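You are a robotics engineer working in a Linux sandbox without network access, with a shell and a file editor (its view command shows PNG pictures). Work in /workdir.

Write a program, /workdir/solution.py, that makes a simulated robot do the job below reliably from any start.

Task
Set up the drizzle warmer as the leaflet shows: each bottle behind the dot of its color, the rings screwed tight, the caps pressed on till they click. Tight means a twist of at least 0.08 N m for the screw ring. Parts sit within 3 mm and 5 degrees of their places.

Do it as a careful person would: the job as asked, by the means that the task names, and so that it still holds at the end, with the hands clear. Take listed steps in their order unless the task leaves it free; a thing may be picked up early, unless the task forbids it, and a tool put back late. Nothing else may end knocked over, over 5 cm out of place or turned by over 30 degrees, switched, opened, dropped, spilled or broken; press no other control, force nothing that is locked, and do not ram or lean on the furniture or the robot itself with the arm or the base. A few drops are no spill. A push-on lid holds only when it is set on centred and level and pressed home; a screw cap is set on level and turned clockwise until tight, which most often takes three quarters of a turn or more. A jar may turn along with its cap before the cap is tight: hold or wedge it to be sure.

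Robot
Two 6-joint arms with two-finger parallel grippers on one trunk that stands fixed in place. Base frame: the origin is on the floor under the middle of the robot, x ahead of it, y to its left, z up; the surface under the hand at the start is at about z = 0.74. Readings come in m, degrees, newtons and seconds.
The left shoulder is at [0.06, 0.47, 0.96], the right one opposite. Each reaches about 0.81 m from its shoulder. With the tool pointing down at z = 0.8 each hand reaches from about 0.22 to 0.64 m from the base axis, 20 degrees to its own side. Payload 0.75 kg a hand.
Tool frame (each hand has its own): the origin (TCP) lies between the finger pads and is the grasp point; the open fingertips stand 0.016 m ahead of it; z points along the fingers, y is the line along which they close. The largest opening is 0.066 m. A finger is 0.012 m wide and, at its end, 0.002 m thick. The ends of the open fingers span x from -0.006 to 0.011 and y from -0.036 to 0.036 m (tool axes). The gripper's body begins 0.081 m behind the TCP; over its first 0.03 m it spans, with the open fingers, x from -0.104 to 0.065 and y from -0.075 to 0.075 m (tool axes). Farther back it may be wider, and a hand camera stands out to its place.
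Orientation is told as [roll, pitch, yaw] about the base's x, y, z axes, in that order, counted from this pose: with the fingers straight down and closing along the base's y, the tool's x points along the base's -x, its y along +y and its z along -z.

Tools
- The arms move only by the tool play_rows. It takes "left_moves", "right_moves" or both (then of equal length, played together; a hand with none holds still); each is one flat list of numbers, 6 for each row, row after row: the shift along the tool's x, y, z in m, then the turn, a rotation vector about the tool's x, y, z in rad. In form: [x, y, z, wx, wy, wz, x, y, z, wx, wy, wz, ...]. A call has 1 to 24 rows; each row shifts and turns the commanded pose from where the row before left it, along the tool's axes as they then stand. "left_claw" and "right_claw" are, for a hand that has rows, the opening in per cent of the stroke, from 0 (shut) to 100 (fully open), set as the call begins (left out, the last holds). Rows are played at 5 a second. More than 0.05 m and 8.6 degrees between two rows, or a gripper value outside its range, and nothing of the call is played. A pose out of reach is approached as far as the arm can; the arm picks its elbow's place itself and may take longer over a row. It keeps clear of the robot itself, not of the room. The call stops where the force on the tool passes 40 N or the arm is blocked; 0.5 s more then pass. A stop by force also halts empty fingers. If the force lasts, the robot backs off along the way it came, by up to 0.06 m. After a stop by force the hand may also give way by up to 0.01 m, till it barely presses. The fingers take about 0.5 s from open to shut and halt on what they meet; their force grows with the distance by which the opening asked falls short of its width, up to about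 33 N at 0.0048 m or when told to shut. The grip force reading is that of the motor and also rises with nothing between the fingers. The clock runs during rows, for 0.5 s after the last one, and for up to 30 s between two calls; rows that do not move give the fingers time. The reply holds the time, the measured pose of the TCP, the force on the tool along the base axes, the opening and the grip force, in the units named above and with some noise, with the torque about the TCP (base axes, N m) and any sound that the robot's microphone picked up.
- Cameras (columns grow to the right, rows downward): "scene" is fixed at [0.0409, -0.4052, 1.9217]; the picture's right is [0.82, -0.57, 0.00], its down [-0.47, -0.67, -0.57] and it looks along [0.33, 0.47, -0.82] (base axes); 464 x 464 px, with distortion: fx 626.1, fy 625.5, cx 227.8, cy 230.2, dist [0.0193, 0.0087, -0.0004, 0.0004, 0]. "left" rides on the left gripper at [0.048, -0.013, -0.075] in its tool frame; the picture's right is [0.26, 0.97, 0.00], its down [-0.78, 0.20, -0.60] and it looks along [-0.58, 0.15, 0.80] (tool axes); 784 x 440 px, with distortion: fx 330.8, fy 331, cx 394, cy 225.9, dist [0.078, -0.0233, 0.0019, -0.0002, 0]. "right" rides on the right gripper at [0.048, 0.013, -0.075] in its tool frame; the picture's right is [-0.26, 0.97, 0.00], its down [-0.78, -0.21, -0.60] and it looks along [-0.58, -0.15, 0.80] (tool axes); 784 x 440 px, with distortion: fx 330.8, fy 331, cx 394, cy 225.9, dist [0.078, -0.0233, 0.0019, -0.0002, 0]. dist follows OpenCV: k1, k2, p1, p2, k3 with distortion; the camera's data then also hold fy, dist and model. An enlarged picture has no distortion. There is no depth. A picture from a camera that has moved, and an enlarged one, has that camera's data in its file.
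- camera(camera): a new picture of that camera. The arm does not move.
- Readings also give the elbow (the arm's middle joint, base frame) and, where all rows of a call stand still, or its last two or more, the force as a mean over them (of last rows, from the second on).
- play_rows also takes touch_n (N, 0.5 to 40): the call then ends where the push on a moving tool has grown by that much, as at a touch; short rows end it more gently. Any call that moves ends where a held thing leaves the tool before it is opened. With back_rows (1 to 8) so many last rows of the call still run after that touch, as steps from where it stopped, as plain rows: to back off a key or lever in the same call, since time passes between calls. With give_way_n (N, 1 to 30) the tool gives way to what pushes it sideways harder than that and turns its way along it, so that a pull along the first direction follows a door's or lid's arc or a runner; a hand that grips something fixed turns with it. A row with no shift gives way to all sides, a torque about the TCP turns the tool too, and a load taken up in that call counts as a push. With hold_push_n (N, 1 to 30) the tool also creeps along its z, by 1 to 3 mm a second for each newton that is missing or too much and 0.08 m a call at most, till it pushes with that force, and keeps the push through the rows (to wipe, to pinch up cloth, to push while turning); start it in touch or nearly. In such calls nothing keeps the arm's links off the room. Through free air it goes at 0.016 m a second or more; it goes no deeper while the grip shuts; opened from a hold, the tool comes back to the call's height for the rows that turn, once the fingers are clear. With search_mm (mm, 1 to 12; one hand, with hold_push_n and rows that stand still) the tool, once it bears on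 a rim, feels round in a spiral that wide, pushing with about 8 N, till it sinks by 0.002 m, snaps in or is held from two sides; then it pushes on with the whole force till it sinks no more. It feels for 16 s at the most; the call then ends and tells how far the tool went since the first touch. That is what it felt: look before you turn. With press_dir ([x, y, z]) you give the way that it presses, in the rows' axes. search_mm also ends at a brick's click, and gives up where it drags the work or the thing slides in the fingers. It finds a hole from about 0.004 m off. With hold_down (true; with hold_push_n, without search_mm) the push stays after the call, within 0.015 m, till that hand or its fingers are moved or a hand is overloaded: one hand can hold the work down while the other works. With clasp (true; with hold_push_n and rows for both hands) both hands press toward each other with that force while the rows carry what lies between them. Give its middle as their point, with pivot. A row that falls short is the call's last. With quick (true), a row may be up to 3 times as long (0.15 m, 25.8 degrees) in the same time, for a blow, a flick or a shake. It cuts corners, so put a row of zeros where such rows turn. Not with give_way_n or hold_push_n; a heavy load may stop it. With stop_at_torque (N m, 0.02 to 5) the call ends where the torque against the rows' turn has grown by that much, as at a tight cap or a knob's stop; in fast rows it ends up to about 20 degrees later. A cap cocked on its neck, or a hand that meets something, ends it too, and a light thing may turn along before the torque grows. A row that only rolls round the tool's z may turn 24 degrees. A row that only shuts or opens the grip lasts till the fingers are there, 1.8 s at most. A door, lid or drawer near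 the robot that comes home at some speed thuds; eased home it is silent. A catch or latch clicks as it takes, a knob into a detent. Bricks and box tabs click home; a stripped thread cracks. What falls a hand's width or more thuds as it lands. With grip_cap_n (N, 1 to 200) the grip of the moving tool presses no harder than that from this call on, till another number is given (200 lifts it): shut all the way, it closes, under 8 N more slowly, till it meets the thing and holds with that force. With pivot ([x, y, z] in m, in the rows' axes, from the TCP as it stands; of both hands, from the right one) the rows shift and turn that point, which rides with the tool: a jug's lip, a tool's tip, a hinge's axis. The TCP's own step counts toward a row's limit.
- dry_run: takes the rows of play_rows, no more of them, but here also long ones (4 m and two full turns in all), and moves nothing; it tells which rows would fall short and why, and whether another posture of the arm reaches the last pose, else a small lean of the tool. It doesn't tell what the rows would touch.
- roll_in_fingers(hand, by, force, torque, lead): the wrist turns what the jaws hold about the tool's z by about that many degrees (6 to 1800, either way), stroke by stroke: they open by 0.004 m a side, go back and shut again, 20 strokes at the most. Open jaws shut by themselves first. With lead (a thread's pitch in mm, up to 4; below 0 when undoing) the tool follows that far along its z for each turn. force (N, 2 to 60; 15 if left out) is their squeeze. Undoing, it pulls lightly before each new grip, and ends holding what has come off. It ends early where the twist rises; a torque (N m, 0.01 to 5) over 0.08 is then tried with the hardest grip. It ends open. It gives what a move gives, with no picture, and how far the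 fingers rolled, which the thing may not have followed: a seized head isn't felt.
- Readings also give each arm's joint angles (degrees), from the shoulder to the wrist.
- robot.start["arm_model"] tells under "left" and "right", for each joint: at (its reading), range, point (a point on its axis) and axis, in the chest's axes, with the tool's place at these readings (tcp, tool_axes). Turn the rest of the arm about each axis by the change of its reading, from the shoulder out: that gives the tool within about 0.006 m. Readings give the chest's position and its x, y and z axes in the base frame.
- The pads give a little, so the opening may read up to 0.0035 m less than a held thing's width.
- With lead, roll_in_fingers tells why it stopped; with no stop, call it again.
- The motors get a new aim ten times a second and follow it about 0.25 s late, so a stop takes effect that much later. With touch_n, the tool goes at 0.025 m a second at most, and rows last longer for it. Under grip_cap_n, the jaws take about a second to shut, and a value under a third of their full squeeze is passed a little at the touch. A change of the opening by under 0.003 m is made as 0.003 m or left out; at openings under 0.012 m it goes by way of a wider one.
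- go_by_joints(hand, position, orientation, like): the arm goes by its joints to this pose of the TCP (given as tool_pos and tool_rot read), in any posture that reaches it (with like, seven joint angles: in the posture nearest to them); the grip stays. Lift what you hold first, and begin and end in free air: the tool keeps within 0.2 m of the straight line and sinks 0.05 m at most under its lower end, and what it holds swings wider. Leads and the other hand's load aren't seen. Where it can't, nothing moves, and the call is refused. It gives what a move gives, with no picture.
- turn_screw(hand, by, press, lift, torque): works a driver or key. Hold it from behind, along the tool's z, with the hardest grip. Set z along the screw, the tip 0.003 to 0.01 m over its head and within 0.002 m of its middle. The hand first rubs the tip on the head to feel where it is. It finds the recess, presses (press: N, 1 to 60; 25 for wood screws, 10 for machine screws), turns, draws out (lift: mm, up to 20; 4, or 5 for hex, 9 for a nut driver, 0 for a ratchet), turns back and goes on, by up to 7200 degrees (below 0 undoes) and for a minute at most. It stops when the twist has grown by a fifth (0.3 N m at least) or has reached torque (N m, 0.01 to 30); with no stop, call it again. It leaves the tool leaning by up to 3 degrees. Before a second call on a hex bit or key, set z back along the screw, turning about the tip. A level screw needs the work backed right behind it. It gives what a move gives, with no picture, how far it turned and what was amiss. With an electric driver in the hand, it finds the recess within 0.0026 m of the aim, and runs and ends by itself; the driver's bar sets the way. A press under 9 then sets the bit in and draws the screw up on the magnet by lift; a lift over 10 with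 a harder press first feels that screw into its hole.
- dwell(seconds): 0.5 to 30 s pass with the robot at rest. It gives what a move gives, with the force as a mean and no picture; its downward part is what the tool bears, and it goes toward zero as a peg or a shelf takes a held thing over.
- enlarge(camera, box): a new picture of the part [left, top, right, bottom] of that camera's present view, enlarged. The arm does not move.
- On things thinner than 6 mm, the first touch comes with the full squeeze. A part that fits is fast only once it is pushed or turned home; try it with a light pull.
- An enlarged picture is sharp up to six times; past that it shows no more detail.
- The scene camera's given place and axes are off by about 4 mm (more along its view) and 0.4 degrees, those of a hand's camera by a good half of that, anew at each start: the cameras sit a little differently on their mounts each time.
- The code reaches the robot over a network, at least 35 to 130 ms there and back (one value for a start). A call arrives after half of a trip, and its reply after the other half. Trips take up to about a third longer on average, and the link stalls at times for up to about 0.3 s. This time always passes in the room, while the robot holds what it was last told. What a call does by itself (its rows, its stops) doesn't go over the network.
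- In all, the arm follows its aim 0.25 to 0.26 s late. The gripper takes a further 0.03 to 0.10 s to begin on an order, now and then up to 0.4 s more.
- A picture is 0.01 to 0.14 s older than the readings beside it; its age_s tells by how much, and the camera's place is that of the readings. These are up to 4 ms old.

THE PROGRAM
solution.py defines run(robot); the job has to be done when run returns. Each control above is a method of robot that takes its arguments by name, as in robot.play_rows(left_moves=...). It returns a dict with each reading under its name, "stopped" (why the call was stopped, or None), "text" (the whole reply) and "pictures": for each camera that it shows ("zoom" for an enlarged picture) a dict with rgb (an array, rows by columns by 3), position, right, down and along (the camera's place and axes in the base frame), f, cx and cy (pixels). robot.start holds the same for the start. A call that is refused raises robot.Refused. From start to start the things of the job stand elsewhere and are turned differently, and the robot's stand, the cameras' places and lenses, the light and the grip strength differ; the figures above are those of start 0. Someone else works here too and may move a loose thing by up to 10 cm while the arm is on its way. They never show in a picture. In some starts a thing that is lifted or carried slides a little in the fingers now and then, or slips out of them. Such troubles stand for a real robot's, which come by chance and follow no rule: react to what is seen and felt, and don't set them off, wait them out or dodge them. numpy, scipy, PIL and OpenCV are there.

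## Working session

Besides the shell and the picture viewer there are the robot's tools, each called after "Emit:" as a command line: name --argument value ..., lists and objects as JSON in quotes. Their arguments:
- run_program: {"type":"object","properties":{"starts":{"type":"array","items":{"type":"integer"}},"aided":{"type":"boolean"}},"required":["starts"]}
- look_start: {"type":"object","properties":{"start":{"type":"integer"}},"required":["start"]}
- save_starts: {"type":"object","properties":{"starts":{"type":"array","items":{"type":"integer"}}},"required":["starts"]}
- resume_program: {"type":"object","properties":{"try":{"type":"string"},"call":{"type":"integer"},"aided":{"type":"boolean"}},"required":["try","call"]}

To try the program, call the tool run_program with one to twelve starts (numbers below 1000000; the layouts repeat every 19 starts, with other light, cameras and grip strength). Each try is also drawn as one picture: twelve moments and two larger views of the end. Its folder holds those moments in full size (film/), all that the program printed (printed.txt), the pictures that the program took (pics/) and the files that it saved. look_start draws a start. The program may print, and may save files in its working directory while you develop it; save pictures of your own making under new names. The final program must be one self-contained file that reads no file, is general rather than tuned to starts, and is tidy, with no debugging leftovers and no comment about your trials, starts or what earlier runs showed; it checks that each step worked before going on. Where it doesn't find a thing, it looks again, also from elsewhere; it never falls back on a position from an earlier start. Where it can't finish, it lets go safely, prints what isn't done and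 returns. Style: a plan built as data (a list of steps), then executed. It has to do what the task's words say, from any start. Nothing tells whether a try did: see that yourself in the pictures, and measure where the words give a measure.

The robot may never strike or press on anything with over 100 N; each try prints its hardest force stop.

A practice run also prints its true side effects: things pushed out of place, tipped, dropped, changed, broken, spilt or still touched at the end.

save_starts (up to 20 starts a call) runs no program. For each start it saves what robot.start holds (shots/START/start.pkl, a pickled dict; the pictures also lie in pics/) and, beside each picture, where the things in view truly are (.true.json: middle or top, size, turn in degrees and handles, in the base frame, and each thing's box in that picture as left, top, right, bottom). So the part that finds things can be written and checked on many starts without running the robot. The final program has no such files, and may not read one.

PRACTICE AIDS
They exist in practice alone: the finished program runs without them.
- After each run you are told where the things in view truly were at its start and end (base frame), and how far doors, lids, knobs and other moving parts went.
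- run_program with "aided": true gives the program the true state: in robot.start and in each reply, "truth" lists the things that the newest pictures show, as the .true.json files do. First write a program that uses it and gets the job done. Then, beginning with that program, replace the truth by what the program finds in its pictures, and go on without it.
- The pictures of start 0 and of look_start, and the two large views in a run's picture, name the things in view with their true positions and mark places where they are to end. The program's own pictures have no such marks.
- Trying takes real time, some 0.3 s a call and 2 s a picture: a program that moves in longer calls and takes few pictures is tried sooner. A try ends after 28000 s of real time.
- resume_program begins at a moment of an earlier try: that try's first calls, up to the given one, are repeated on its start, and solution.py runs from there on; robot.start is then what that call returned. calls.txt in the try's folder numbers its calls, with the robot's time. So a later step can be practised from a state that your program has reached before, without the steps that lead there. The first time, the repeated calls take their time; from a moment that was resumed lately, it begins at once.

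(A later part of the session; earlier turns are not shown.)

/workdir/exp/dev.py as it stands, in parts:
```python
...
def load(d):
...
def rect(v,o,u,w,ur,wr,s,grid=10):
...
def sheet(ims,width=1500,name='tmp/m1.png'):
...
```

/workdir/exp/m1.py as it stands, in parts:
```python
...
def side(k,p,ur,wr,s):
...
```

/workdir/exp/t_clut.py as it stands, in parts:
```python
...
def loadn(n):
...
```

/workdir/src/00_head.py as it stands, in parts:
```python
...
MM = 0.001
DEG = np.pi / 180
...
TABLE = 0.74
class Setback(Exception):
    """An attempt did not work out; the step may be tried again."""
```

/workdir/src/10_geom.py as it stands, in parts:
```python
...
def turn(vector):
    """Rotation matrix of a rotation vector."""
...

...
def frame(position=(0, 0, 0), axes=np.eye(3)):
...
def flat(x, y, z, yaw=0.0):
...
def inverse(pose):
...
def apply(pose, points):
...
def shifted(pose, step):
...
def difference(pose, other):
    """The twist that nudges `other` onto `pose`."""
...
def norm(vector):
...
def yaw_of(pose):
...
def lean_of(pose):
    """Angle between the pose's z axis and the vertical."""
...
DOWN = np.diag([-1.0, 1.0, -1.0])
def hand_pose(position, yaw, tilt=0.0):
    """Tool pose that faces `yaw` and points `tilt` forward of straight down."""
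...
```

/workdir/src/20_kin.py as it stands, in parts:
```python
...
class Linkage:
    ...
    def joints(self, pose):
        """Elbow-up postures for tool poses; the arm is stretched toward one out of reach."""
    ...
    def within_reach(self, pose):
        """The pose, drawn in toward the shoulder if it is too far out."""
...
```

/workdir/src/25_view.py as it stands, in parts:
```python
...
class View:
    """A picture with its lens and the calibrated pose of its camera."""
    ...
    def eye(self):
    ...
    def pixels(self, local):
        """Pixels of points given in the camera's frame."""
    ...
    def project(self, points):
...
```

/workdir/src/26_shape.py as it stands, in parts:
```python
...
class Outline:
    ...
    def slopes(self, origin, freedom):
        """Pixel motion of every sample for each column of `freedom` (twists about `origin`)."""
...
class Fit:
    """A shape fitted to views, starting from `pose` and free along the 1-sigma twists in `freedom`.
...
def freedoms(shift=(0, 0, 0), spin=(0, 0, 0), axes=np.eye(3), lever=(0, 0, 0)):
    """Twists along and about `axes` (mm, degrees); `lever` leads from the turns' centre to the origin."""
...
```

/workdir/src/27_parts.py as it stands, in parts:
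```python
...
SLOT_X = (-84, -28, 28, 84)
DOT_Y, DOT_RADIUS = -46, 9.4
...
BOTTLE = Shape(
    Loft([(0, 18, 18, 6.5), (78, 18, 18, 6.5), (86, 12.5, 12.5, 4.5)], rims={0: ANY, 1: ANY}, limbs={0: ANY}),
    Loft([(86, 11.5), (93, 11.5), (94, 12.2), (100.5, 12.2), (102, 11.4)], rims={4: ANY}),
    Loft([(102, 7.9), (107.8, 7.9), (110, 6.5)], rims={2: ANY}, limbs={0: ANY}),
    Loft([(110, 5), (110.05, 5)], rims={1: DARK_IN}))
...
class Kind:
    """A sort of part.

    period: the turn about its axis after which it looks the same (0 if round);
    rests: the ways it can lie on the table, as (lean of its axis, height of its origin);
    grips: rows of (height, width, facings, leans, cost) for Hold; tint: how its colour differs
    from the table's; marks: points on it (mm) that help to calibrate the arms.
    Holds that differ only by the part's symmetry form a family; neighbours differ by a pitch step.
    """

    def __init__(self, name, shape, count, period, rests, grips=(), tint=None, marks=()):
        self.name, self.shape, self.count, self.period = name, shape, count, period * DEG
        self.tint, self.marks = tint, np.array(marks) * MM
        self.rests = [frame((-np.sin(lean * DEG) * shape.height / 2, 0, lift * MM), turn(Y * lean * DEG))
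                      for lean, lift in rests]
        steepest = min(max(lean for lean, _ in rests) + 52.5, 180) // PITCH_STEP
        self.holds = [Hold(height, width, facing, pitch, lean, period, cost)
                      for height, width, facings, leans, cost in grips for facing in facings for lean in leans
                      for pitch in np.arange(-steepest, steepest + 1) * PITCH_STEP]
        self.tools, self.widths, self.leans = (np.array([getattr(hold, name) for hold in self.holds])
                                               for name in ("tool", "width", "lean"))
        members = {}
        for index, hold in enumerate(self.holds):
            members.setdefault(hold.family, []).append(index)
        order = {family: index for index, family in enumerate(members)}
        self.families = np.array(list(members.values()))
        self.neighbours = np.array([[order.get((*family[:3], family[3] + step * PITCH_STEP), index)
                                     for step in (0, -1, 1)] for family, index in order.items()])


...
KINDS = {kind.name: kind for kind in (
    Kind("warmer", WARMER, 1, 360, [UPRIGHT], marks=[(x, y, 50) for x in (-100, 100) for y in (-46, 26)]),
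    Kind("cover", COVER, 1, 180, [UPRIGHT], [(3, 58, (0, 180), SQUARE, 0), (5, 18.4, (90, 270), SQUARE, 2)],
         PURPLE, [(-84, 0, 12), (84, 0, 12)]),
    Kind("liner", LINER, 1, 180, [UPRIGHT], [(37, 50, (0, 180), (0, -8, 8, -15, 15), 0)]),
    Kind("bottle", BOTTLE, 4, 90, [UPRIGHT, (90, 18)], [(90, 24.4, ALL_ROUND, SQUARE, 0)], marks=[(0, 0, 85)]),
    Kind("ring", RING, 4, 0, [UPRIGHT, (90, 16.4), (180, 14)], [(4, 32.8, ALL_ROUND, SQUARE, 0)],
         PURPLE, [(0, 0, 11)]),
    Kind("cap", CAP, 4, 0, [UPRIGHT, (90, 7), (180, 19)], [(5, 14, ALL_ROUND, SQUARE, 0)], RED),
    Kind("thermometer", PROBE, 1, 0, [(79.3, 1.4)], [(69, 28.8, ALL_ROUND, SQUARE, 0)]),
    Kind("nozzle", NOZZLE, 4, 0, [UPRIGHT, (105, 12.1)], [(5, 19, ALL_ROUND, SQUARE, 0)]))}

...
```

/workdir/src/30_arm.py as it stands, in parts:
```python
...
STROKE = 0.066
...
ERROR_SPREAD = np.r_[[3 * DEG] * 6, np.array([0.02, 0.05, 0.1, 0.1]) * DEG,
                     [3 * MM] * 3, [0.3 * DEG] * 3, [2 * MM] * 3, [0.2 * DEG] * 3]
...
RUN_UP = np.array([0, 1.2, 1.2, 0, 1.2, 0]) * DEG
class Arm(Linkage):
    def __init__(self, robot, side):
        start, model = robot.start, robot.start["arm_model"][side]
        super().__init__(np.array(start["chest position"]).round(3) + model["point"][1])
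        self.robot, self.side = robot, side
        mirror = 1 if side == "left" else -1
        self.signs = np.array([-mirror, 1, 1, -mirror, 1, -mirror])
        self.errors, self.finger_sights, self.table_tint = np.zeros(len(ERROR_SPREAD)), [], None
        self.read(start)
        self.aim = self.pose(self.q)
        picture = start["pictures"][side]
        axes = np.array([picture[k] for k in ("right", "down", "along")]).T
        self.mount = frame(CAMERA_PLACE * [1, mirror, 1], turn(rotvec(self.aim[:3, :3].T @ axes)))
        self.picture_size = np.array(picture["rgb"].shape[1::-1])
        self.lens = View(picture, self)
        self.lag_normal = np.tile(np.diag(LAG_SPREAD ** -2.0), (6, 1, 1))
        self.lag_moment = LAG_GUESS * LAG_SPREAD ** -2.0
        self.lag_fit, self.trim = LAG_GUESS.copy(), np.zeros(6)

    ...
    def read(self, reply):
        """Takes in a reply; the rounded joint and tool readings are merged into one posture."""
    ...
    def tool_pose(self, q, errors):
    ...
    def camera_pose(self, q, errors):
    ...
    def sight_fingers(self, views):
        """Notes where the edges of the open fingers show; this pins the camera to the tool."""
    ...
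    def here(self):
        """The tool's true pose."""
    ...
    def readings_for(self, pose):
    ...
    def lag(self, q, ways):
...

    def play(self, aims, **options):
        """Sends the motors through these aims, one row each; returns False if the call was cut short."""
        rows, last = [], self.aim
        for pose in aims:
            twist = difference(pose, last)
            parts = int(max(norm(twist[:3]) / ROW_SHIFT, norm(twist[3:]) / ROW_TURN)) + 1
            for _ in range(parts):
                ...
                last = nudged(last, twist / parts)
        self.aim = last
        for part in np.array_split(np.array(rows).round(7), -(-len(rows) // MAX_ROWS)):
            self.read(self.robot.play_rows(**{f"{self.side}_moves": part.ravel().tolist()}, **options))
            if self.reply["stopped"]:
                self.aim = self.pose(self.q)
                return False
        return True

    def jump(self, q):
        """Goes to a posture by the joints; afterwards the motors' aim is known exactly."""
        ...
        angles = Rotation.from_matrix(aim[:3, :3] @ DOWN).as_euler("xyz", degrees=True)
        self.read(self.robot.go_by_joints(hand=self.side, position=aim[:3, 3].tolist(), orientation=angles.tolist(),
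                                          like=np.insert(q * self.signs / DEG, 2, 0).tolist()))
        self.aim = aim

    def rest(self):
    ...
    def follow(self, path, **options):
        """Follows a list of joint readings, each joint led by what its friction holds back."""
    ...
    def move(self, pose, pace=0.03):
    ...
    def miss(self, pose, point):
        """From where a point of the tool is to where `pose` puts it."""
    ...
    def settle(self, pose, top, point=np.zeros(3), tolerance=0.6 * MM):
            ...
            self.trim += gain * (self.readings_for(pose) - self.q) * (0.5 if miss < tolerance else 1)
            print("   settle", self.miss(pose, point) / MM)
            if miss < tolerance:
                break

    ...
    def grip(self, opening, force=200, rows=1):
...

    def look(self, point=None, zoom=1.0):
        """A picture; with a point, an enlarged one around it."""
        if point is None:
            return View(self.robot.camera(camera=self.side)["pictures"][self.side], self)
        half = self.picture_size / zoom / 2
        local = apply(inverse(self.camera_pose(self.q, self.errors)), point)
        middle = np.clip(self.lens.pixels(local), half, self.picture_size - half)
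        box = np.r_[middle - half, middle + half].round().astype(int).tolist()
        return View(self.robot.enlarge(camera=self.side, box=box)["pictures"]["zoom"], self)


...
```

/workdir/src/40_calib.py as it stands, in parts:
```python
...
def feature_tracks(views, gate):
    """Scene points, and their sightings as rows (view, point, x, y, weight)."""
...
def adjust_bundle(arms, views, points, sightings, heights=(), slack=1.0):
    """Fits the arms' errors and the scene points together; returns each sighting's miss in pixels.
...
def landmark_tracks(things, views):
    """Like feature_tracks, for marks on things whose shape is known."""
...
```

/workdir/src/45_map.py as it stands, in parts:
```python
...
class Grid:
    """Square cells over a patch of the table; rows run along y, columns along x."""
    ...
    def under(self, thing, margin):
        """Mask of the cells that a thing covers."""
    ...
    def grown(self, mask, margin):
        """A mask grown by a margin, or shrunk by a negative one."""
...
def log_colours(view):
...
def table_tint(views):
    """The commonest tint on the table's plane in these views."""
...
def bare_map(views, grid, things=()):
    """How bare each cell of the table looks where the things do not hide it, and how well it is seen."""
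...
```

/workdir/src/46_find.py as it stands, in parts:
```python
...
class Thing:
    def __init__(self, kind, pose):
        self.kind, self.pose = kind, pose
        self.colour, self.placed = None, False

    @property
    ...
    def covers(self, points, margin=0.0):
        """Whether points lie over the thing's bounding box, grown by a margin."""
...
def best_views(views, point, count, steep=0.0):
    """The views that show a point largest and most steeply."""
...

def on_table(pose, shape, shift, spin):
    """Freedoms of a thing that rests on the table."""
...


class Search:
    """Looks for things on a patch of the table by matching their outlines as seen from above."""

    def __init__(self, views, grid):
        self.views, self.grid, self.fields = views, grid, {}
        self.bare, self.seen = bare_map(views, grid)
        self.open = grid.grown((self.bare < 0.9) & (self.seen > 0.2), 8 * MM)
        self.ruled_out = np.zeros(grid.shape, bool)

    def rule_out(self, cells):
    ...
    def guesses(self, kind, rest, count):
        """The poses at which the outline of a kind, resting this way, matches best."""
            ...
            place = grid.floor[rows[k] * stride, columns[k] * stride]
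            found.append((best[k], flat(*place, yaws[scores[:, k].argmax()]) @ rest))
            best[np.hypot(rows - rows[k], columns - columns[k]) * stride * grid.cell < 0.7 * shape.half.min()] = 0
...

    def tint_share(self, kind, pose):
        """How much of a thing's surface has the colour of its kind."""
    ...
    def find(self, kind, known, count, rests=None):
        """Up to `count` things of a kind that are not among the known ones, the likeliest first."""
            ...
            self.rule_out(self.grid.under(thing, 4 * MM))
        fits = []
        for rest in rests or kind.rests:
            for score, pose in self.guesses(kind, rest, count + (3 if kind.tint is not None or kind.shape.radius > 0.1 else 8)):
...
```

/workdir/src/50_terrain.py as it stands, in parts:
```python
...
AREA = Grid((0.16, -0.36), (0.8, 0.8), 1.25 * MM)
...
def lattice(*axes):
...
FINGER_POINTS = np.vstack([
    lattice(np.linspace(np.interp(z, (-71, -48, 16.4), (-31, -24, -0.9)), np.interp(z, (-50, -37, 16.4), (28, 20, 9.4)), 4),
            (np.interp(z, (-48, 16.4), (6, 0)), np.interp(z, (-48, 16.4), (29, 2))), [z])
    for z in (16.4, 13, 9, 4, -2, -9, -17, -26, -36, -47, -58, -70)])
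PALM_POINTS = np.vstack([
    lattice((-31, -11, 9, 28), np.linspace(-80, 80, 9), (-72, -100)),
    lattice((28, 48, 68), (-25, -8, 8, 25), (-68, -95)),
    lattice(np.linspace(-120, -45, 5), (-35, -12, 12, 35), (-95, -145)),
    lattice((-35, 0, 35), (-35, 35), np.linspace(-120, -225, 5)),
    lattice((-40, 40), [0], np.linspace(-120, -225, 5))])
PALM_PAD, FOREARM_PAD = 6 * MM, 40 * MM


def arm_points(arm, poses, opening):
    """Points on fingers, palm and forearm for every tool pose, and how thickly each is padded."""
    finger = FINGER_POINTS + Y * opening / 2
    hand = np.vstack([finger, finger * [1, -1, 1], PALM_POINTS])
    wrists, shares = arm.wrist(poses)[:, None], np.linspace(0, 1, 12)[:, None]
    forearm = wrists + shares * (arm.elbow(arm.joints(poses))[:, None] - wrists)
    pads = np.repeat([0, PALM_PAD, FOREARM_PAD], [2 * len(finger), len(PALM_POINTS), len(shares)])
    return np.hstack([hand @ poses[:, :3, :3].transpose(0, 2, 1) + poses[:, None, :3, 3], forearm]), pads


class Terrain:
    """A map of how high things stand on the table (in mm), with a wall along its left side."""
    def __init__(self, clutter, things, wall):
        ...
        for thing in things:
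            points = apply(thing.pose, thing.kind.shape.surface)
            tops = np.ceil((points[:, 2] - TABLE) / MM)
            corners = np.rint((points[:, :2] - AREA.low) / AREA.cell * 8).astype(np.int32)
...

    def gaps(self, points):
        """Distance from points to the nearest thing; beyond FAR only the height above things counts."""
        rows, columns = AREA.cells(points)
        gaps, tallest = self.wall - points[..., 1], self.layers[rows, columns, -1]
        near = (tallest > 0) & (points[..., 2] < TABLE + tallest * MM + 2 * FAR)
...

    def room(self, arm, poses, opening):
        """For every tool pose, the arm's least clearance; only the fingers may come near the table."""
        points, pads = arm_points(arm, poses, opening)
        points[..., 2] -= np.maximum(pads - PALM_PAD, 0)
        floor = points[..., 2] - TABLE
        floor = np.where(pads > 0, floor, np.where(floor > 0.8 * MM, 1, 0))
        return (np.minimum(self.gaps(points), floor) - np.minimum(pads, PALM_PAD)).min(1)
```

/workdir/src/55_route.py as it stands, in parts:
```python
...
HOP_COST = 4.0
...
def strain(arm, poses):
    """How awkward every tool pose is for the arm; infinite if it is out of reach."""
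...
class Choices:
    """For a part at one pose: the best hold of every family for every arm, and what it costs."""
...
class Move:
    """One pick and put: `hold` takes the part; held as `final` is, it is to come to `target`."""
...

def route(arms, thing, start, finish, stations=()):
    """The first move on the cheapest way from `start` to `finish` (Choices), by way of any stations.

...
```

```bash
cd /workdir && python - <<'E'
p='/workdir/src/30_arm.py';s=open(p).read()
s=s.replace('''        self.errors, self.finger_sights, self.table_tint = np.zeros(len(ERROR_SPREAD)), [], None
''','''        self.errors, self.finger_sights, self.table_tint = np.zeros(len(ERROR_SPREAD)), [], None
        self.load, self.parked = None, False
''')
s=s.replace('''        self.read(self.robot.go_by_joints(hand=self.side, position=aim[:3, 3].tolist(), orientation=angles.tolist(),
                                          like=np.insert(q * self.signs / DEG, 2, 0).tolist()))
        self.aim = aim
''','''        try:
            reply = self.robot.go_by_joints(hand=self.side, position=aim[:3, 3].tolist(), orientation=angles.tolist(),
                                            like=np.insert(q * self.signs / DEG, 2, 0).tolist())
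        except self.robot.Refused:
            start = self.joints(self.aim)
            return self.play([self.pose(between) for between in
                              np.linspace(start, q, int(abs(q - start).max() / (5 * DEG)) + 2)[1:]])
        self.aim = aim
        return self.take_reply(reply)

    def go(self, q):
        """Goes to a posture by the joints, leading each by what its friction holds back."""
        return self.jump(q + self.lag(q, np.sign(q - self.q) * (RUN_UP > 0)))
''')
s=s.replace('''            self.read(self.robot.play_rows(**{f"{self.side}_moves": part.ravel().tolist()}, **options))
            if self.reply["stopped"]:
                self.aim = self.pose(self.q)
                return False
        return True
''','''            if not self.take_reply(self.robot.play_rows(**{f"{self.side}_moves": part.ravel().tolist()}, **options)):
                return False
        return True
''')
s=s.replace('''    def play(self, aims, **options):''','''    def take_reply(self, reply):
        """Takes in the reply to a move; returns False if the move was cut short."""
        self.read(reply)
        if reply["stopped"]:
            self.aim = self.pose(self.q)
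        if self.load:
            self.load.follow(self)
        return not reply["stopped"]

    def play(self, aims, **options):''')
s=s.replace('''            print("   settle", self.miss(pose, point) / MM)
''','')
s=s.replace('''    def look(self, point=None, zoom=1.0):
        """A picture; with a point, an enlarged one around it."""
        if point is None:
            return View(self.robot.camera(camera=self.side)["pictures"][self.side], self)
        half = self.picture_size / zoom / 2
        local = apply(inverse(self.camera_pose(self.q, self.errors)), point)
        middle = np.clip(self.lens.pixels(local), half, self.picture_size - half)
        box = np.r_[middle - half, middle + half].round().astype(int).tolist()
        return View(self.robot.enlarge(camera=self.side, box=box)["pictures"]["zoom"], self)
''','''    def look(self, points=None, margin=0.0):
        """A picture, enlarged as far as it still shows these points with a margin round them."""
        if points is not None:
            local = apply(inverse(self.camera_pose(self.q, self.errors)), np.reshape(points, (-1, 3)))
            spots, border = self.lens.pixels(local), margin * self.lens.focal[0] / np.maximum(local[:, 2:], 0.05)
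            low, high = (spots - border).min(0), (spots + border).max(0)
            half = self.picture_size / 2 * max(((high - low) / self.picture_size).max(), 1 / 5)
            if half[0] < 0.4 * self.picture_size[0]:
                middle = np.clip((low + high) / 2, half, self.picture_size - half)
                box = np.r_[middle - half, middle + half].round().astype(int).tolist()
                return View(self.robot.enlarge(camera=self.side, box=box)["pictures"]["zoom"], self)
        return View(self.robot.camera(camera=self.side)["pictures"][self.side], self)
''')
open(p,'w').write(s)

p='/workdir/src/46_find.py';s=open(p).read()
s=s.replace('''    def __init__(self, kind, pose):
        self.kind, self.pose = kind, pose
        self.colour, self.placed = None, False
''','''    """A part of the kit. `support` tells how well its outline was seen, `slot` which dot it belongs to."""

    def __init__(self, kind, pose, support=1.0):
        self.kind, self.pose, self.support = kind, pose, support
        self.slot, self.placed, self.lost = None, False, False

    @property
    def points(self):
        return apply(self.pose, self.kind.shape.surface)
''')
a=s.index('def on_table(');b=s.index('class Search:')
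s=s[:a]+'''def on_table(thing, shift):
    """Freedoms of a thing that rests on the table, `shift` mm from where it is thought to be."""
    shape, standing = thing.kind.shape, abs(thing.pose[2, 2]) > 0.9
    spin = 0 if standing and not thing.kind.period else 0.08 * shift / max(shape.radius, shape.height / 2)
    return freedoms((shift, shift, 0.3), (0, 0, spin), lever=-thing.pose[:3, 2] * shape.height / 2)


def solids_round(thing, things):
    """The other things that may hide some of this one."""
    return [other.solid for other in things
            if other is not thing and other.covers(thing.middle, thing.kind.shape.radius + 0.04)]


'''+s[b:]
a=s.index('        fits = []\n')
s=s[:a]+'''        fits, large = [], kind.shape.radius > 0.1
        for rest in rests or kind.rests:
            for pose in self.guesses(kind, rest, count + (3 if kind.tint is not None or large else 8)):
                thing = Thing(kind, pose)
                if self.tint_share(kind, pose) > 0.25:
                    fit = Fit(kind.shape, pose, best_views(self.views, thing.middle, 5), on_table(thing, 1.5),
                              solids_round(thing, known), coarse=large or self.close)
                    fits.append(Thing(kind, fit.pose, fit.support))
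        found = []
        for thing in sorted(fits, key=lambda thing: -thing.support):
            if not any(other.covers(thing.middle, 3 * MM) for other in found):
                found.append(thing)
        return found[:count]


'''
s=s.replace("found.append((best[k], flat(*place, yaws[scores[:, k].argmax()]) @ rest))","found.append(flat(*place, yaws[scores[:, k].argmax()]) @ rest)")
s=s.replace("        self.views, self.grid, self.fields = views, grid, {}\n","        self.views, self.grid, self.fields = views, grid, {}\n        self.close = grid.cell < MM\n")
open(p,'w').write(s)

p='/workdir/src/50_terrain.py';s=open(p).read()
s=s.replace('''def arm_points(arm, poses, opening):
    """Points on fingers, palm and forearm for every tool pose, and how thickly each is padded."""
    finger = FINGER_POINTS + Y * opening / 2
    hand = np.vstack([finger, finger * [1, -1, 1], PALM_POINTS])
''','''def arm_points(arm, poses, opening, load=np.zeros((0, 3))):
    """Points on load, fingers, palm and forearm for every tool pose, and how thickly each is padded."""
    finger = FINGER_POINTS + Y * opening / 2
    hand = np.vstack([load, finger, finger * [1, -1, 1], PALM_POINTS])
''').replace("[2 * len(finger), len(PALM_POINTS)","[len(load) + 2 * len(finger), len(PALM_POINTS)")
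s=s.replace('''            points = apply(thing.pose, thing.kind.shape.surface)
''','''            points = thing.points
''')
s=s.replace('''    def room(self, arm, poses, opening):
        """For every tool pose, the arm's least clearance; only the fingers may come near the table."""
        points, pads = arm_points(arm, poses, opening)
        points[..., 2] -= np.maximum(pads - PALM_PAD, 0)
        floor = points[..., 2] - TABLE
        floor = np.where(pads > 0, floor, np.where(floor > 0.8 * MM, 1, 0))
        return (np.minimum(self.gaps(points), floor) - np.minimum(pads, PALM_PAD)).min(1)
''','''    def room(self, arm, poses, opening):
        """For every tool pose, the arm's least clearance; only the fingers may come near the table."""
        points, pads = arm_points(arm, poses, opening)
        points[..., 2] -= np.maximum(pads - PALM_PAD, 0)
        floor = points[..., 2] - TABLE
        floor = np.where(pads > 0, floor, np.where(floor > 0.8 * MM, 1, 0))
        return (np.minimum(self.gaps(points), floor) - np.minimum(pads, PALM_PAD)).min(1)

    def passable(self, arm, poses):
        """Whether the arm, as it is loaded, can sweep through these poses."""
        points, pads = arm_points(arm, poses, arm.opening, *([arm.load.points] if arm.load else []))
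        points[..., 2] -= np.maximum(pads - PALM_PAD, 0)
        gaps = np.minimum(self.gaps(points, SWEEP_GAP), points[..., 2] - TABLE)
        return (gaps - np.minimum(pads, PALM_PAD)).min() > SWEEP_GAP
''').replace("def gaps(self, points):","def gaps(self, points, wall_slack=0.0):").replace("self.wall - points[..., 1]","self.wall + wall_slack - points[..., 1]")
s=s.replace("PALM_PAD, FOREARM_PAD = 6 * MM, 40 * MM","PALM_PAD, FOREARM_PAD, SWEEP_GAP = 6 * MM, 40 * MM, 14 * MM")
open(p,'w').write(s)

p='/workdir/src/27_parts.py';s=open(p).read()
s=s.replace("def __init__(self, name, shape, count, period, rests, grips=(), tint=None, marks=()):\n        self.name, self.shape, self.count, self.period = name, shape, count, period * DEG",
"def __init__(self, name, shape, count, period, sure, rests, grips=(), tint=None, marks=()):\n        self.name, self.shape, self.count, self.period, self.sure = name, shape, count, period * DEG, sure")
s=s.replace("(0 if round);\n","(0 if round);\n    sure: the support from which a sighting needs no closer look;\n")
for k,v in (("WARMER, 1, 360",.4),("COVER, 1, 180",.55),("LINER, 1, 180",.3),("BOTTLE, 4, 90",.44),("RING, 4, 0",.55),("CAP, 4, 0",.7),("PROBE, 1, 0",.6),("NOZZLE, 4, 0",.6)):
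    s=s.replace(k+", ",k+", %s, "%v)
open(p,'w').write(s)
E
cat > src/60_world.py <<'E'
# ---------------------------------------------------------------------------------------------
# The work place: what is where, and moving about in it
# ---------------------------------------------------------------------------------------------

# Tool poses (x, y, z; yaw, tilt, lean in degrees) that show the whole table and exercise all joints.
SURVEY = {
    "left": [(0.26, 0.12, 1.08, -90, -20, 20), (0.30, 0.26, 1.00, -30, -20, 0), (0.26, 0.26, 1.04, 0, -10, -10),
             (0.30, 0.44, 1.00, -10, -10, -20), (0.44, 0.34, 1.04, 10, -20, 0), (0.48, 0.08, 1.08, 70, -10, -20),
             (0.48, 0.32, 1.04, 90, -20, -20), (0.50, 0.46, 1.04, 100, -10, 10), (0.32, 0.54, 1.00, 10, -10, 10),
             (0.56, 0.57, 1.08, -90, -20, 0), (0.60, 0.38, 1.05, -120, -20, 0), (0.56, 0.20, 1.08, -150, -20, 20),
             (0.48, 0.18, 1.08, -150, -20, 0), (0.26, 0.57, 1.00, -90, -10, 0)],
    "right": [(0.54, -0.30, 1.06, 110, 10, 0), (0.48, -0.24, 1.04, 140, -10, 10), (0.48, -0.12, 1.04, 160, -20, 0),
              (0.38, -0.22, 1.08, 100, -10, -10), (0.26, -0.20, 1.00, 80, 0, 0), (0.36, -0.08, 1.00, 40, 0, -15),
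              (0.26, 0.02, 1.00, 0, -10, 10), (0.44, -0.06, 1.08, -50, -20, 20)]}
PARKING = np.array([0.22, 0, 0.1])
CLUTTER_HEIGHT = 48
WALL_GAP = 0.03
SEEN = 0.62


def colour_at(views, point, radius):
    """Median log colour of a level disc, relative to the table's tint."""
    disc = point + lattice(*[(-0.6, -0.2, 0.2, 0.6)] * 2, [0]) * radius / MM
    colours = []
    for view in best_views(views, point, 4):
        u, v = np.clip(np.rint(view.project(disc)), 0, view.size - 1).astype(int).T
        colours.append(np.median(log_colours(view)[v, u], axis=0) - view.arm.table_tint)
    return np.median(colours, axis=0) if colours else np.zeros(3)


class World:
    def __init__(self, robot):
        self.arms = [Arm(robot, side) for side in SURVEY]
        self.things, self.wall = [], np.inf
        self.clutter, self.table = np.zeros(AREA.shape, np.uint16), np.ones(AREA.shape, bool)

    def all(self, name):
        return [thing for thing in self.things if thing.kind.name == name]

    def terrain(self, without=(), arm=None):
        """What is in the way; for an arm, that includes the other one unless it is parked."""
        heights = self.clutter.copy()
        for other in self.arms:
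            if arm not in (None, other) and not other.parked:
                points, pads = arm_points(other, other.here[None], other.opening)
                for point, pad, row, column in zip(points[0], pads + 0.025, *AREA.cells(points[0])):
                    cv2.circle(heights, (int(column), int(row)), int(pad / AREA.cell), 1000, -1)
        held = [other.load.thing for other in self.arms if other.load]
        return Terrain(heights, [thing for thing in self.things if thing not in (*without, *held)], self.wall)

    # -- moving about

    def way(self, arm, goal):
        """Tool poses that lead up, across and down to a goal, no higher than need be."""
        terrain, start = self.terrain(arm=arm), arm.here
        for detour, height in itertools.product((0, 0.12, 0.2), np.arange(min(start[2, 3], goal[2, 3]), 1.15, 0.02)):
            up, over = (shifted(pose, Z * max(height - pose[2, 3], 0)) for pose in (start, goal))
            aside = [shifted(pose, -Y * max(pose[1, 3] + detour - self.wall, 0)) for pose in (up, over)]
            stops = [arm.within_reach(pose) for pose in (up, *aside, over)]
            postures = np.array([arm.readings_for(pose) for pose in stops])
            sweep = np.vstack([np.linspace(a, b, int(abs(b - a).max() / (4 * DEG)) + int(norm(b - a)[()] > 0) * 3 + 1)
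                               for a, b in zip(postures, postures[1:])])
            if terrain.passable(arm, np.array([arm.tool_pose(q, arm.errors) for q in sweep])):
                return stops
        raise Setback(f"the {arm.side} arm finds no free way")

    def travel(self, arm, goal):
        for other in self.arms:
            if other is not arm and not other.load:
                self.park(other)
        self.carry_on(arm, goal)

    def carry_on(self, arm, goal):
        goal = arm.within_reach(goal)
        up, *across = self.way(arm, goal)
        arm.parked = False
        if up[2, 3] > arm.here[2, 3] + 4 * MM:
            arm.move(up)
        for last, stop in zip([up] + across, across):
            if norm(difference(stop, last)) > 1e-6 and not arm.go(arm.readings_for(stop)):
                raise Setback(f"the {arm.side} arm was stopped on its way: {arm.reply['stopped']}")
        if goal[2, 3] < across[-1][2, 3] - 4 * MM:
            arm.move(goal)

    def park(self, arm):
        if not arm.parked:
            if arm.here[2, 3] < 1.0:
                arm.move(arm.within_reach(shifted(arm.here, Z * (1.0 - arm.here[2, 3]))))
            parking = hand_pose(arm.shoulder + PARKING, 0)
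            if arm.here[1, 3] > self.wall - 0.15:
                arm.go(arm.readings_for(arm.within_reach(shifted(arm.here, Y * (self.wall - 0.15 - arm.here[1, 3])))))
            arm.go(arm.readings_for(parking))
            arm.parked = True

    # -- taking stock

    def photograph(self):
        views = []
        for arm in self.arms[::-1]:
            self.park(arm)
        for arm in self.arms:
            arm.grip(STROKE)
            arm.parked = False
            for x, y, z, yaw, tilt, lean in SURVEY[arm.side]:
                arm.jump(arm.joints(frame((x, y, z), turn(Z * yaw * DEG) @ turn(X * lean * DEG) @ turn(-Y * tilt * DEG) @ DOWN)))
                views.append(arm.look())
            self.park(arm)
        return views

    def take_stock(self, views):
        """Calibrates the arms on the views and finds the kit in them."""
        for arm in self.arms:
            arm.finger_sights = []
            arm.sight_fingers([view for view in views if view.arm is arm][:8])
        for gate, slack in ((8 * DEG, 20), (0.5 * DEG, 2)):
            points, sightings = feature_tracks(views, gate)
            adjust_bundle(self.arms, views, points, sightings, slack=slack)
        for arm in self.arms:
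            arm.table_tint = table_tint([view for view in views if view.arm is arm])
        self.things = []
        self.find_kinds(Search(views, AREA), ("warmer", "cover", "liner", "bottle", "ring"))
        marked = [thing for thing in self.things if len(thing.kind.marks) and thing.support > thing.kind.sure]
        marks, mark_sightings = landmark_tracks(marked, views)
        everything, heights = np.vstack([points, marks]), [TABLE + m[2] for thing in marked for m in thing.kind.marks]
        misses = adjust_bundle(self.arms, views, everything,
                               np.vstack([sightings, mark_sightings + [0, len(points), 0, 0, 0]]), heights, slack=3)
        for thing in self.things:
            thing.pose[2, 3] = TABLE
            thing.pose = Fit(thing.kind.shape, thing.pose, best_views(views, thing.middle, 6), on_table(thing, 3)).pose
        self.find_kinds(self.search_table(views), ("cap", "thermometer", "nozzle"))
        firm = np.bincount(sightings[:, 1].astype(int), misses[:len(sightings)] > 1.5) == 0
        self.map_clutter(views, everything[:len(points)][firm])

    def find_kinds(self, search, names):
        for kind in (KINDS[name] for name in names):
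            self.things += search.find(kind, self.things, kind.count, kind.rests[:2 if kind.name == "cap" else 1])

    def search_table(self, views):
        """A search of the whole table that leaves out bulky things which are no part of the kit."""
        search = Search(views, AREA)
        taken = np.any([AREA.under(thing, 12 * MM) for thing in self.things], axis=0)
        search.rule_out(AREA.grown(AREA.grown((search.bare < 0.3) & ~taken, -28 * MM), 36 * MM))
        return search

    def map_clutter(self, views, points):
        """Finds the table's edges and whatever else stands on it; tall things are taken as slopes."""
        bare, seen = bare_map(views, AREA, self.things)
        clear = AREA.grown(AREA.grown((bare > 0.8) & (seen > 0.1), -15 * MM), 15 * MM)
        rows, columns = (np.nonzero(clear.mean(axis) > 0.12)[0] for axis in (1, 0))
        self.table = np.zeros(AREA.shape, bool)
        self.table[:rows.max(), columns.min():] = True
        self.wall = AREA.floor[rows.max(), 0, 1] + WALL_GAP
        foreign = (bare < 0.3) & (seen > 0.1) & AREA.grown(self.table, -8 * MM)
        blobs, count = ndimage.label(AREA.grown(AREA.grown(foreign, -12 * MM), 14 * MM))
        self.clutter = (ndimage.binary_fill_holes(blobs) * CLUTTER_HEIGHT).astype(np.uint16)
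        high = points[points[:, 2] > TABLE + 0.025]
        for label in range(1, count + 1):
            own = high[blobs[AREA.cells(high)] == label]
            if len(own) > 15 and np.percentile(own[:, 2], 80) > TABLE + CLUTTER_HEIGHT * MM:
                weights = np.ones(len(own))
                for _ in range(8):
                    plane = np.linalg.lstsq(np.c_[own[:, :2], np.ones(len(own))] * weights[:, None], own[:, 2] * weights)[0]
                    weights = 1 / np.hypot(own[:, :2] @ plane[:2] + plane[2] - own[:, 2], 5 * MM)
                cells = AREA.grown(blobs == label, 6 * MM)
                self.clutter[cells] = np.clip((AREA.floor[cells][:, :2] @ plane[:2] + plane[2] - TABLE) / MM + 12, 12, 290)

    def match_colours(self, views):
        """Gives every bottle the slot behind the dot that is most like the dot on its top."""
        bottles, warmer = self.all("bottle"), self.all("warmer")[0]
        dots = np.array([colour_at(views, apply(warmer.pose, np.array([x, DOT_Y, 50]) * MM), DOT_RADIUS * MM) for x in SLOT_X])
        tops = np.array([colour_at(views, apply(bottle.pose, Z * BOTTLE.height), 4 * MM) for bottle in bottles])
        gaps = np.linalg.norm((tops - tops.mean(0))[:, None] - (dots - dots.mean(0)), axis=2)
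        for bottle, slot in zip(bottles, min(itertools.permutations(range(4)), key=lambda p: gaps[range(4), p].sum())):
            bottle.slot = slot
        return gaps

    # -- looking closer

    def examine(self, point, radius, count=3, arms=None):
        """Views of the surroundings of a point, from directions as different as can be reached."""
        best = None
        for arm in arms or [arm for arm in self.arms if not arm.load]:
            terrain = self.terrain(arm=arm if arms else None)
            turns = np.array([hand_pose(np.zeros(3), yaw * DEG, tilt * DEG)
                              for yaw in range(0, 360, 15) for tilt in (-18, -3, 12, 27)] * 3)
            spans = np.repeat([0.14 + radius, 0.2 + radius, 0.28 + radius], len(turns) // 3)
            cameras = turns @ arm.mount
            rays = cameras[:, :3, 2]
            poses = turns.copy()
            poses[:, :3, 3] = point - rays * spans[:, None] - cameras[:, :3, 3]
            costs = strain(arm, poses) + 12 * spans + 4 * np.maximum(0.7 + rays[:, 2], 0)
            fine = np.isfinite(costs)
            if fine.any():
                sight = point - rays[fine, None] * np.linspace(0.045, 0.2, 20)[:, None]
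                costs[fine] += np.where(terrain.room(arm, poses[fine], STROKE) > SWEEP_GAP + 4 * MM, 0, np.inf)
                costs[fine] += 4 * (terrain.gaps(sight).min(1) < 5 * MM)
            chosen, total = [], 0.0
            for _ in range(count):
                apart = np.arccos(np.clip((rays @ rays[chosen].T).max(1, initial=0), -1, 1))
                worth = 6 * np.minimum(apart, 1) - costs
                chosen.append(worth.argmax())
                total += worth.max()
            if np.isfinite(total) and (best is None or total > best[0]):
                best = (total, arm, sorted(poses[chosen], key=lambda pose: arm.joints(pose)[5]))
        if best is None:
            raise Setback("no camera can be brought near enough")
        _, arm, poses = best
        views = []
        for pose in poses:
            self.travel(arm, pose)
            if arm.opening < STROKE - 3 * MM:
                arm.grip(STROKE)
            views.append(arm.look(point, radius))
        return views

    def inspect(self, thing, point):
        """Looks for a thing close round a point; notes its pose and returns True if it is there."""
        shape = thing.kind.shape
        radius = max(shape.radius, shape.height / 2) + 18 * MM
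        views = self.examine(np.r_[point[:2], TABLE + shape.height / 3], radius, 4)
        grid = Grid(point - radius, point + radius, AREA.cell if radius > 0.05 else 0.7 * MM)
        found = Search(views, grid).find(thing.kind, self.others(thing), 1)
        if not found or found[0].support < SEEN * thing.kind.sure + 0.05:
            return False
        self.relocate(thing, found[0].pose)
        thing.support = 1.0
        return True

    def others(self, thing):
        return [other for other in self.things if other is not thing and not other.lost
                and not (other.placed and thing.kind.name == "warmer")]

    def relocate(self, thing, pose):
        """Notes a thing's new pose; what is set up in the warmer goes along with it."""
        if thing.kind.name == "warmer":
            for other in self.things:
                if other.placed:
                    other.pose = pose @ inverse(thing.pose) @ other.pose
        thing.pose, thing.lost = pose, False

    def find_again(self, thing):
        """Looks for a thing where it was, then round about, then all over the table."""
        last, kind = thing.middle, thing.kind
        thing.lost = True
        if self.inspect(thing, last):
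            return
        reach = 0.12 + max(kind.shape.radius, kind.shape.height / 2)
        for wide in (False, True):
            if wide:
                search = self.search_table(self.photograph())
            else:
                views = self.examine(np.r_[last[:2], TABLE], 0.13, 5)
                search = Search(views, Grid(last - reach, last + reach, AREA.cell))
            for guess in search.find(kind, self.others(thing), 3):
                if guess.support > SEEN * kind.sure and self.inspect(thing, guess.middle):
                    return
        raise Setback(f"a {kind.name} is nowhere to be seen")

    def free_spots(self, thing, count=16):
        """Places with room to set a thing down, those that both arms reach well first."""
        need = max(thing.kind.shape.radius, thing.kind.shape.height / 2 * (thing.kind.name == "thermometer")) + 18 * MM
        spots = AREA.floor[AREA.grown(self.table, -need)][::7]
        room = ~AREA.grown(self.terrain([thing]).layers[..., 0] > 0, need)
        spots = spots[room[AREA.cells(spots)]]
        middle = np.c_[np.full(len(spots), 0.34), np.clip(spots[:, 1], -0.02, 0.06)]
        chosen = []
        spots = spots[np.argsort(np.linalg.norm((spots[:, :2] - middle) * [1, 0.6], axis=1))]
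        while len(spots) and len(chosen) < count:
            chosen.append(spots[0])
            spots = spots[np.linalg.norm(spots - spots[0], axis=1) > 0.06]
        return chosen

    def stations(self, thing):
        """Choices for every place and way in which a thing may be set down in between."""
        kind, terrain = thing.kind, self.terrain([thing])
        standing = [rest for rest in kind.rests if rest[2, 2] > 0.9]
        lying = [rest for rest in kind.rests if abs(rest[2, 2]) < 0.9 and thing.pose[2, 2] < 0.9]
        yaws = np.arange(0, 2 * np.pi, 30 * DEG)
        upright_yaws = yaws[:6] if kind.shape.radius > 0.1 else yaws[:1]
        rests = [flat(0, 0, 0, yaw) @ rest for some, turns in ((standing, upright_yaws), (lying, yaws))
                 for rest in some for yaw in turns]
        return [Choices(self.arms, kind, shifted(rest, spot), terrain, 0.04)
                for spot in self.free_spots(thing) for rest in rests]

    def best_move(self, things, seat, rise, bearers=()):
        """The cheapest first move that brings one of some like things toward a seat."""
        kind = things[0].kind
        finish = Choices(self.arms, kind, seat, self.terrain([*things, *bearers]), rise)
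        starts = [Choices(self.arms, kind, thing.pose, self.terrain([thing]), 0.05) for thing in things]
        moves = [route(self.arms, thing, start, finish) for thing, start in zip(things, starts)]
        least = 2 * finish.cost.min() + HOP_COST
        if min(move.cost for move in moves) > least:
            easiest = int(np.argmin([start.cost.min() + 3 * lean_of(thing.pose) for thing, start in zip(things, starts)]))
            moves.append(route(self.arms, things[easiest], starts[easiest], finish, self.stations(things[easiest])))
        return min(moves, key=lambda move: move.cost)


E
sed -i 's/int(norm(b - a)\[()\] > 0) \* 3 + 1/(4 if norm(b - a) else 1)/' src/60_world.py
cat > exp/t_plan.py <<'E'
exec(open('/workdir/exp/t_clut.py').read())
def world(n):
    A,V,T,P=loadn(n);W=World.__new__(World);W.arms=list(A.values());W.things=T;W.map_clutter(V,P)
    for a in W.arms: a.parked=True
    return W,V
LEVEL=dict(nozzle=.102,ring=.0988,cap=.1267)
def show(m,t0):
    tl=lambda T:np.arccos(-T[2,2])/DEG
    return '%s%+.0f%s%s=%.1f'%(m.arm.side[0].upper(),m.hold.pitch/DEG,'/%+.0f'%(m.hold.lean/DEG) if m.hold.lean else '' ,'b' if m.thing.kind.name=='cover' and m.hold.width<.03 else '',m.cost)
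if sys.argv[0].endswith('t_plan.py'):
  for n in map(int,sys.argv[1:]):
    W,V=world(n);g=W.match_colours(V);o=np.array([b.slot for b in W.all('bottle')]);Wp=W.all('warmer')[0].pose;t0=time.time()
    print(n,'wall %.3f'%W.wall,'col',g[range(4),o].max().round(2),(g+9*np.eye(4)[o]).min().round(2),end=' ')
    def do(name,things,seat,rise,bear=()):
        out=[]
        for hop in range(5):
            m=W.best_move(things,seat,rise,bear);out.append(show(m,t0))
            if not np.isfinite(m.cost): m.thing.pose=seat;break
            m.thing.pose=m.target
            if m.arrives: break
            if m.target[2,2]>.9: m.thing.pose=flat(*m.target[:2,3],TABLE,yaw_of(m.target))
            things=[m.thing]
        m.thing.placed=True;print(name+':'+'>'.join(out),end=' ');return m.thing
    do('lin',W.all('liner'),Wp@flat(0,0,.016),.05);do('cov',W.all('cover'),Wp@flat(0,0,.0535),.03,W.all('liner'))
    B=[Wp@flat(x*MM,0,.02) for x in SLOT_X];st=[[do('b',[b for b in W.all('bottle') if b.slot==k],B[k],.06)] for k in range(4)]
    for name,z in LEVEL.items():
        print('\n    ',end='')
        for k in range(4): st[k].append(do(name[0],[t for t in W.all(name) if not t.placed],B[k]@flat(0,0,z),.045,st[k]))
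    do('th',W.all('thermometer'),Wp@flat(.135,0,.02),.045);print('t%.0f'%(time.time()-t0),flush=True)
E
export OMP_NUM_THREADS=1 OPENBLAS_NUM_THREADS=1; python exp/t_plan.py 0 2 7
```

```text
0 wall 0.753 col 0.17 0.47 lin:L+0=3.4 cov:L+0=0.9 b:L+0=0.0 b:L+0=0.0 b:L+0=0.0 b:L+7=0.1 
    n:L+0=0.0 n:L+22=1.7 n:R+22=7.6>L+7=0.1 n:L-158=inf 
    r:L+0=0.0 r:L+7=0.2 r:L+22=2.1 r:L-180=inf 
    c:L+7=0.3 c:L+15=0.8 c:R+38=11.0>L+7=0.1 c:R-75=10.0>L+52=4.4 th:L-52=5.2 t4
2 wall 0.654 col 0.16 0.39 lin:L-52=inf cov:L+22b=4.3 b:L+22=1.0 b:L+22=1.5 b:L+22=1.8 b:L+30=2.5 
    n:L+22=1.0 n:L+22=1.0 n:R+15=5.9>L+22=1.4 n:R+38=11.2>L+30=2.1 
    r:L+22=1.0 r:L+22=1.5 r:L+30=2.3 r:R+22=8.6>L+30=2.5 
    c:R+7=5.1>L+22=1.0 c:R+7=5.3>L+22=1.1 c:R-75=9.9>L+52=4.6 c:R+45=12.8>L+30=2.2 th:L-82=9.1>L+45=5.0 t4
7 wall 0.651 col 0.09 0.51 lin:L+0=4.5 cov:L+0=1.4 b:L+0=0.0 b:L+0=0.0 b:L+7=0.1 b:L+15=0.5 
    n:L+7=0.1 n:L+15=0.5 n:L+30=3.2 n:R+22=6.5>L+15=0.4 
    r:L+15=1.0 r:L+22=1.6 r:L+30=3.9 r:R+45=10.9>L+15=0.4 
    c:R+7=4.3>L+0=0.1 c:R+22=6.1>L+0=0.1 c:R+98=8.8>L-52=4.5 c:R+105=9.8>L+52=4.4 th:L+128=21.3>L+45=4.0 t5
```

```bash
cd /workdir && python - <<'E'
p='/workdir/src/55_route.py';s=open(p).read()
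a=s.index('def route(')
s=s[:a]+'''def route(arms, thing, start, finish, stations=(), may_arrive=True):
    """The first move on the cheapest way from `start` to `finish` (Choices), by way of any stations.

    At a station a part may be let go leaning by one pitch step; it then rocks onto its foot.
    """
    kind = thing.kind
    holding, pitches = np.array([(kind.holds[k].cost, kind.holds[k].pitch) for k in kind.families[:, 0]]).T
    arrive = finish.cost + (pitches / (22 * DEG)) ** 2
    ways = np.full((*arrive.shape, 1), np.inf)
    if stations:
        picks = np.array([station.cost for station in stations])
        puts = picks[..., kind.neighbours] + [0, 1.5, 1.5]
        for _ in range(3):
            ahead = (picks + holding + np.minimum(arrive, ways.min(2))).min((1, 2))
            ways = (puts + ahead[:, None, None, None] + HOP_COST).transpose(1, 2, 0, 3).reshape(*arrive.shape, -1)
    totals = start.cost + holding + np.array([arrive + (0 if may_arrive else np.inf), ways.min(2)])
    stops, a, family = np.unravel_index(totals.argmin(), totals.shape)
    hold = kind.holds[start.hold[a, family]]
    if not stops:
        return Move(thing, arms[a], hold, kind.holds[finish.hold[a, family]], finish.pose, totals.min(), True)
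    index, step = divmod(ways[a, family].argmin(), 3)
    station = stations[index]
    put = kind.holds[station.hold[a, kind.neighbours[family, step]]]
    final = next(h for h in (kind.holds[k] for k in kind.families[family]) if h.facing == put.facing)
    return Move(thing, arms[a], hold, final, station.pose @ put.tool @ inverse(final.tool), totals.min(), False)


'''
open(p,'w').write(s)
p='/workdir/src/60_world.py';s=open(p).read()
s=s.replace("least = 2 * finish.cost.min() + HOP_COST","least = 3 * finish.cost.min() + HOP_COST")
open(p,'w').write(s)
E
cat > tmp/a.py <<'E'
exec(open('/workdir/exp/t_plan.py').read())
W,V=world(2);L=W.arms[0];Wp=W.all('warmer')[0].pose;k=KINDS['liner'];seat=Wp@flat(0,0,.016);T=W.terrain(W.all('liner'));T0=W.all('liner')[0].pose
for h in k.holds:
    if abs(h.pitch)<.4 and h.lean:
        P=(seat@h.tool)[None];s=strain(L,P)[0]
        if s<9: print(h.facing/DEG,h.lean/DEG,h.pitch/DEG,'%.1f %.1f'%(s,strain(L,P+frame(Z*.05)-np.eye(4))[0]),T.room(L,P,.062)/MM,T.room(L,(T0@h.tool)[None],.062)/MM)
W,V=world(7);L=W.arms[0];th=W.all('thermometer')[0];T=W.terrain([th]+W.all('bottle'));print(th.pose[:3,3],th.middle)
print([(round(h.pitch/DEG),round(T.room(L,(th.pose@h.tool)[None],.041)[0]/MM)) for h in th.kind.holds if h.facing==0 and -(th.pose@h.tool)[2,2]>.6])
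v=best_views(V,th.middle,2,.8);ims=[rect(u,th.middle*[1,1,0]+Z*.78,X,Y,(-90,90),(-110,70),3) for u in v]
im=(np.clip(T.layers[...,0]*4,0,255)).astype(np.uint8);r,c=AREA.cells(th.middle);im=np.dstack([im]*3);im[AREA.cells(th.points)]=(255,0,0)
sheet(ims+[cv2.resize(im[r-88:r+56,c-72:c+72][::-1],(540,540),interpolation=0)],1700)
E
python tmp/a.py
```

```text
0.0 8.0 14.999999999999998 3.0 3.6 [ 0.00] [ 24.48]
0.0 8.0 22.5 2.6 2.7 [ 0.00] [ 23.68]
0.0 14.999999999999998 -7.499999999999999 2.5 2.8 [ 0.00] [ 23.51]
0.0 14.999999999999998 0.0 1.5 1.5 [ 0.00] [ 23.36]
0.0 14.999999999999998 7.499999999999999 1.1 0.9 [ 0.00] [ 23.06]
0.0 14.999999999999998 14.999999999999998 1.0 0.8 [ 0.00] [ 22.75]
0.0 14.999999999999998 22.5 1.1 0.8 [ 0.00] [ 20.99]
180.0 -8.0 -22.5 2.5 2.6 [ 0.00] [ 23.12]
180.0 -8.0 -14.999999999999998 2.9 3.4 [ 0.00] [ 23.96]
180.0 -8.0 -7.499999999999999 3.9 inf [ 0.00] [ 24.92]
180.0 -14.999999999999998 -22.5 1.0 0.7 [ 0.00] [ 18.92]
180.0 -14.999999999999998 -14.999999999999998 1.0 0.8 [ 0.00] [ 21.90]
180.0 -14.999999999999998 -7.499999999999999 1.2 1.0 [ 0.00] [ 18.98]
180.0 -14.999999999999998 0.0 1.6 1.5 [ 0.00] [ 20.52]
180.0 -14.999999999999998 7.499999999999999 2.5 2.6 [ 0.00] [ 22.50]
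[ 0.55  0.53  0.74] [ 0.52  0.51  0.75]
[(30, -14), (38, 0), (45, 0), (52, 0), (60, 0), (68, 0), (75, 0), (82, 0), (90, 0), (98, 0), (105, 0), (112, 0), (120, 0), (128, 1)]
```

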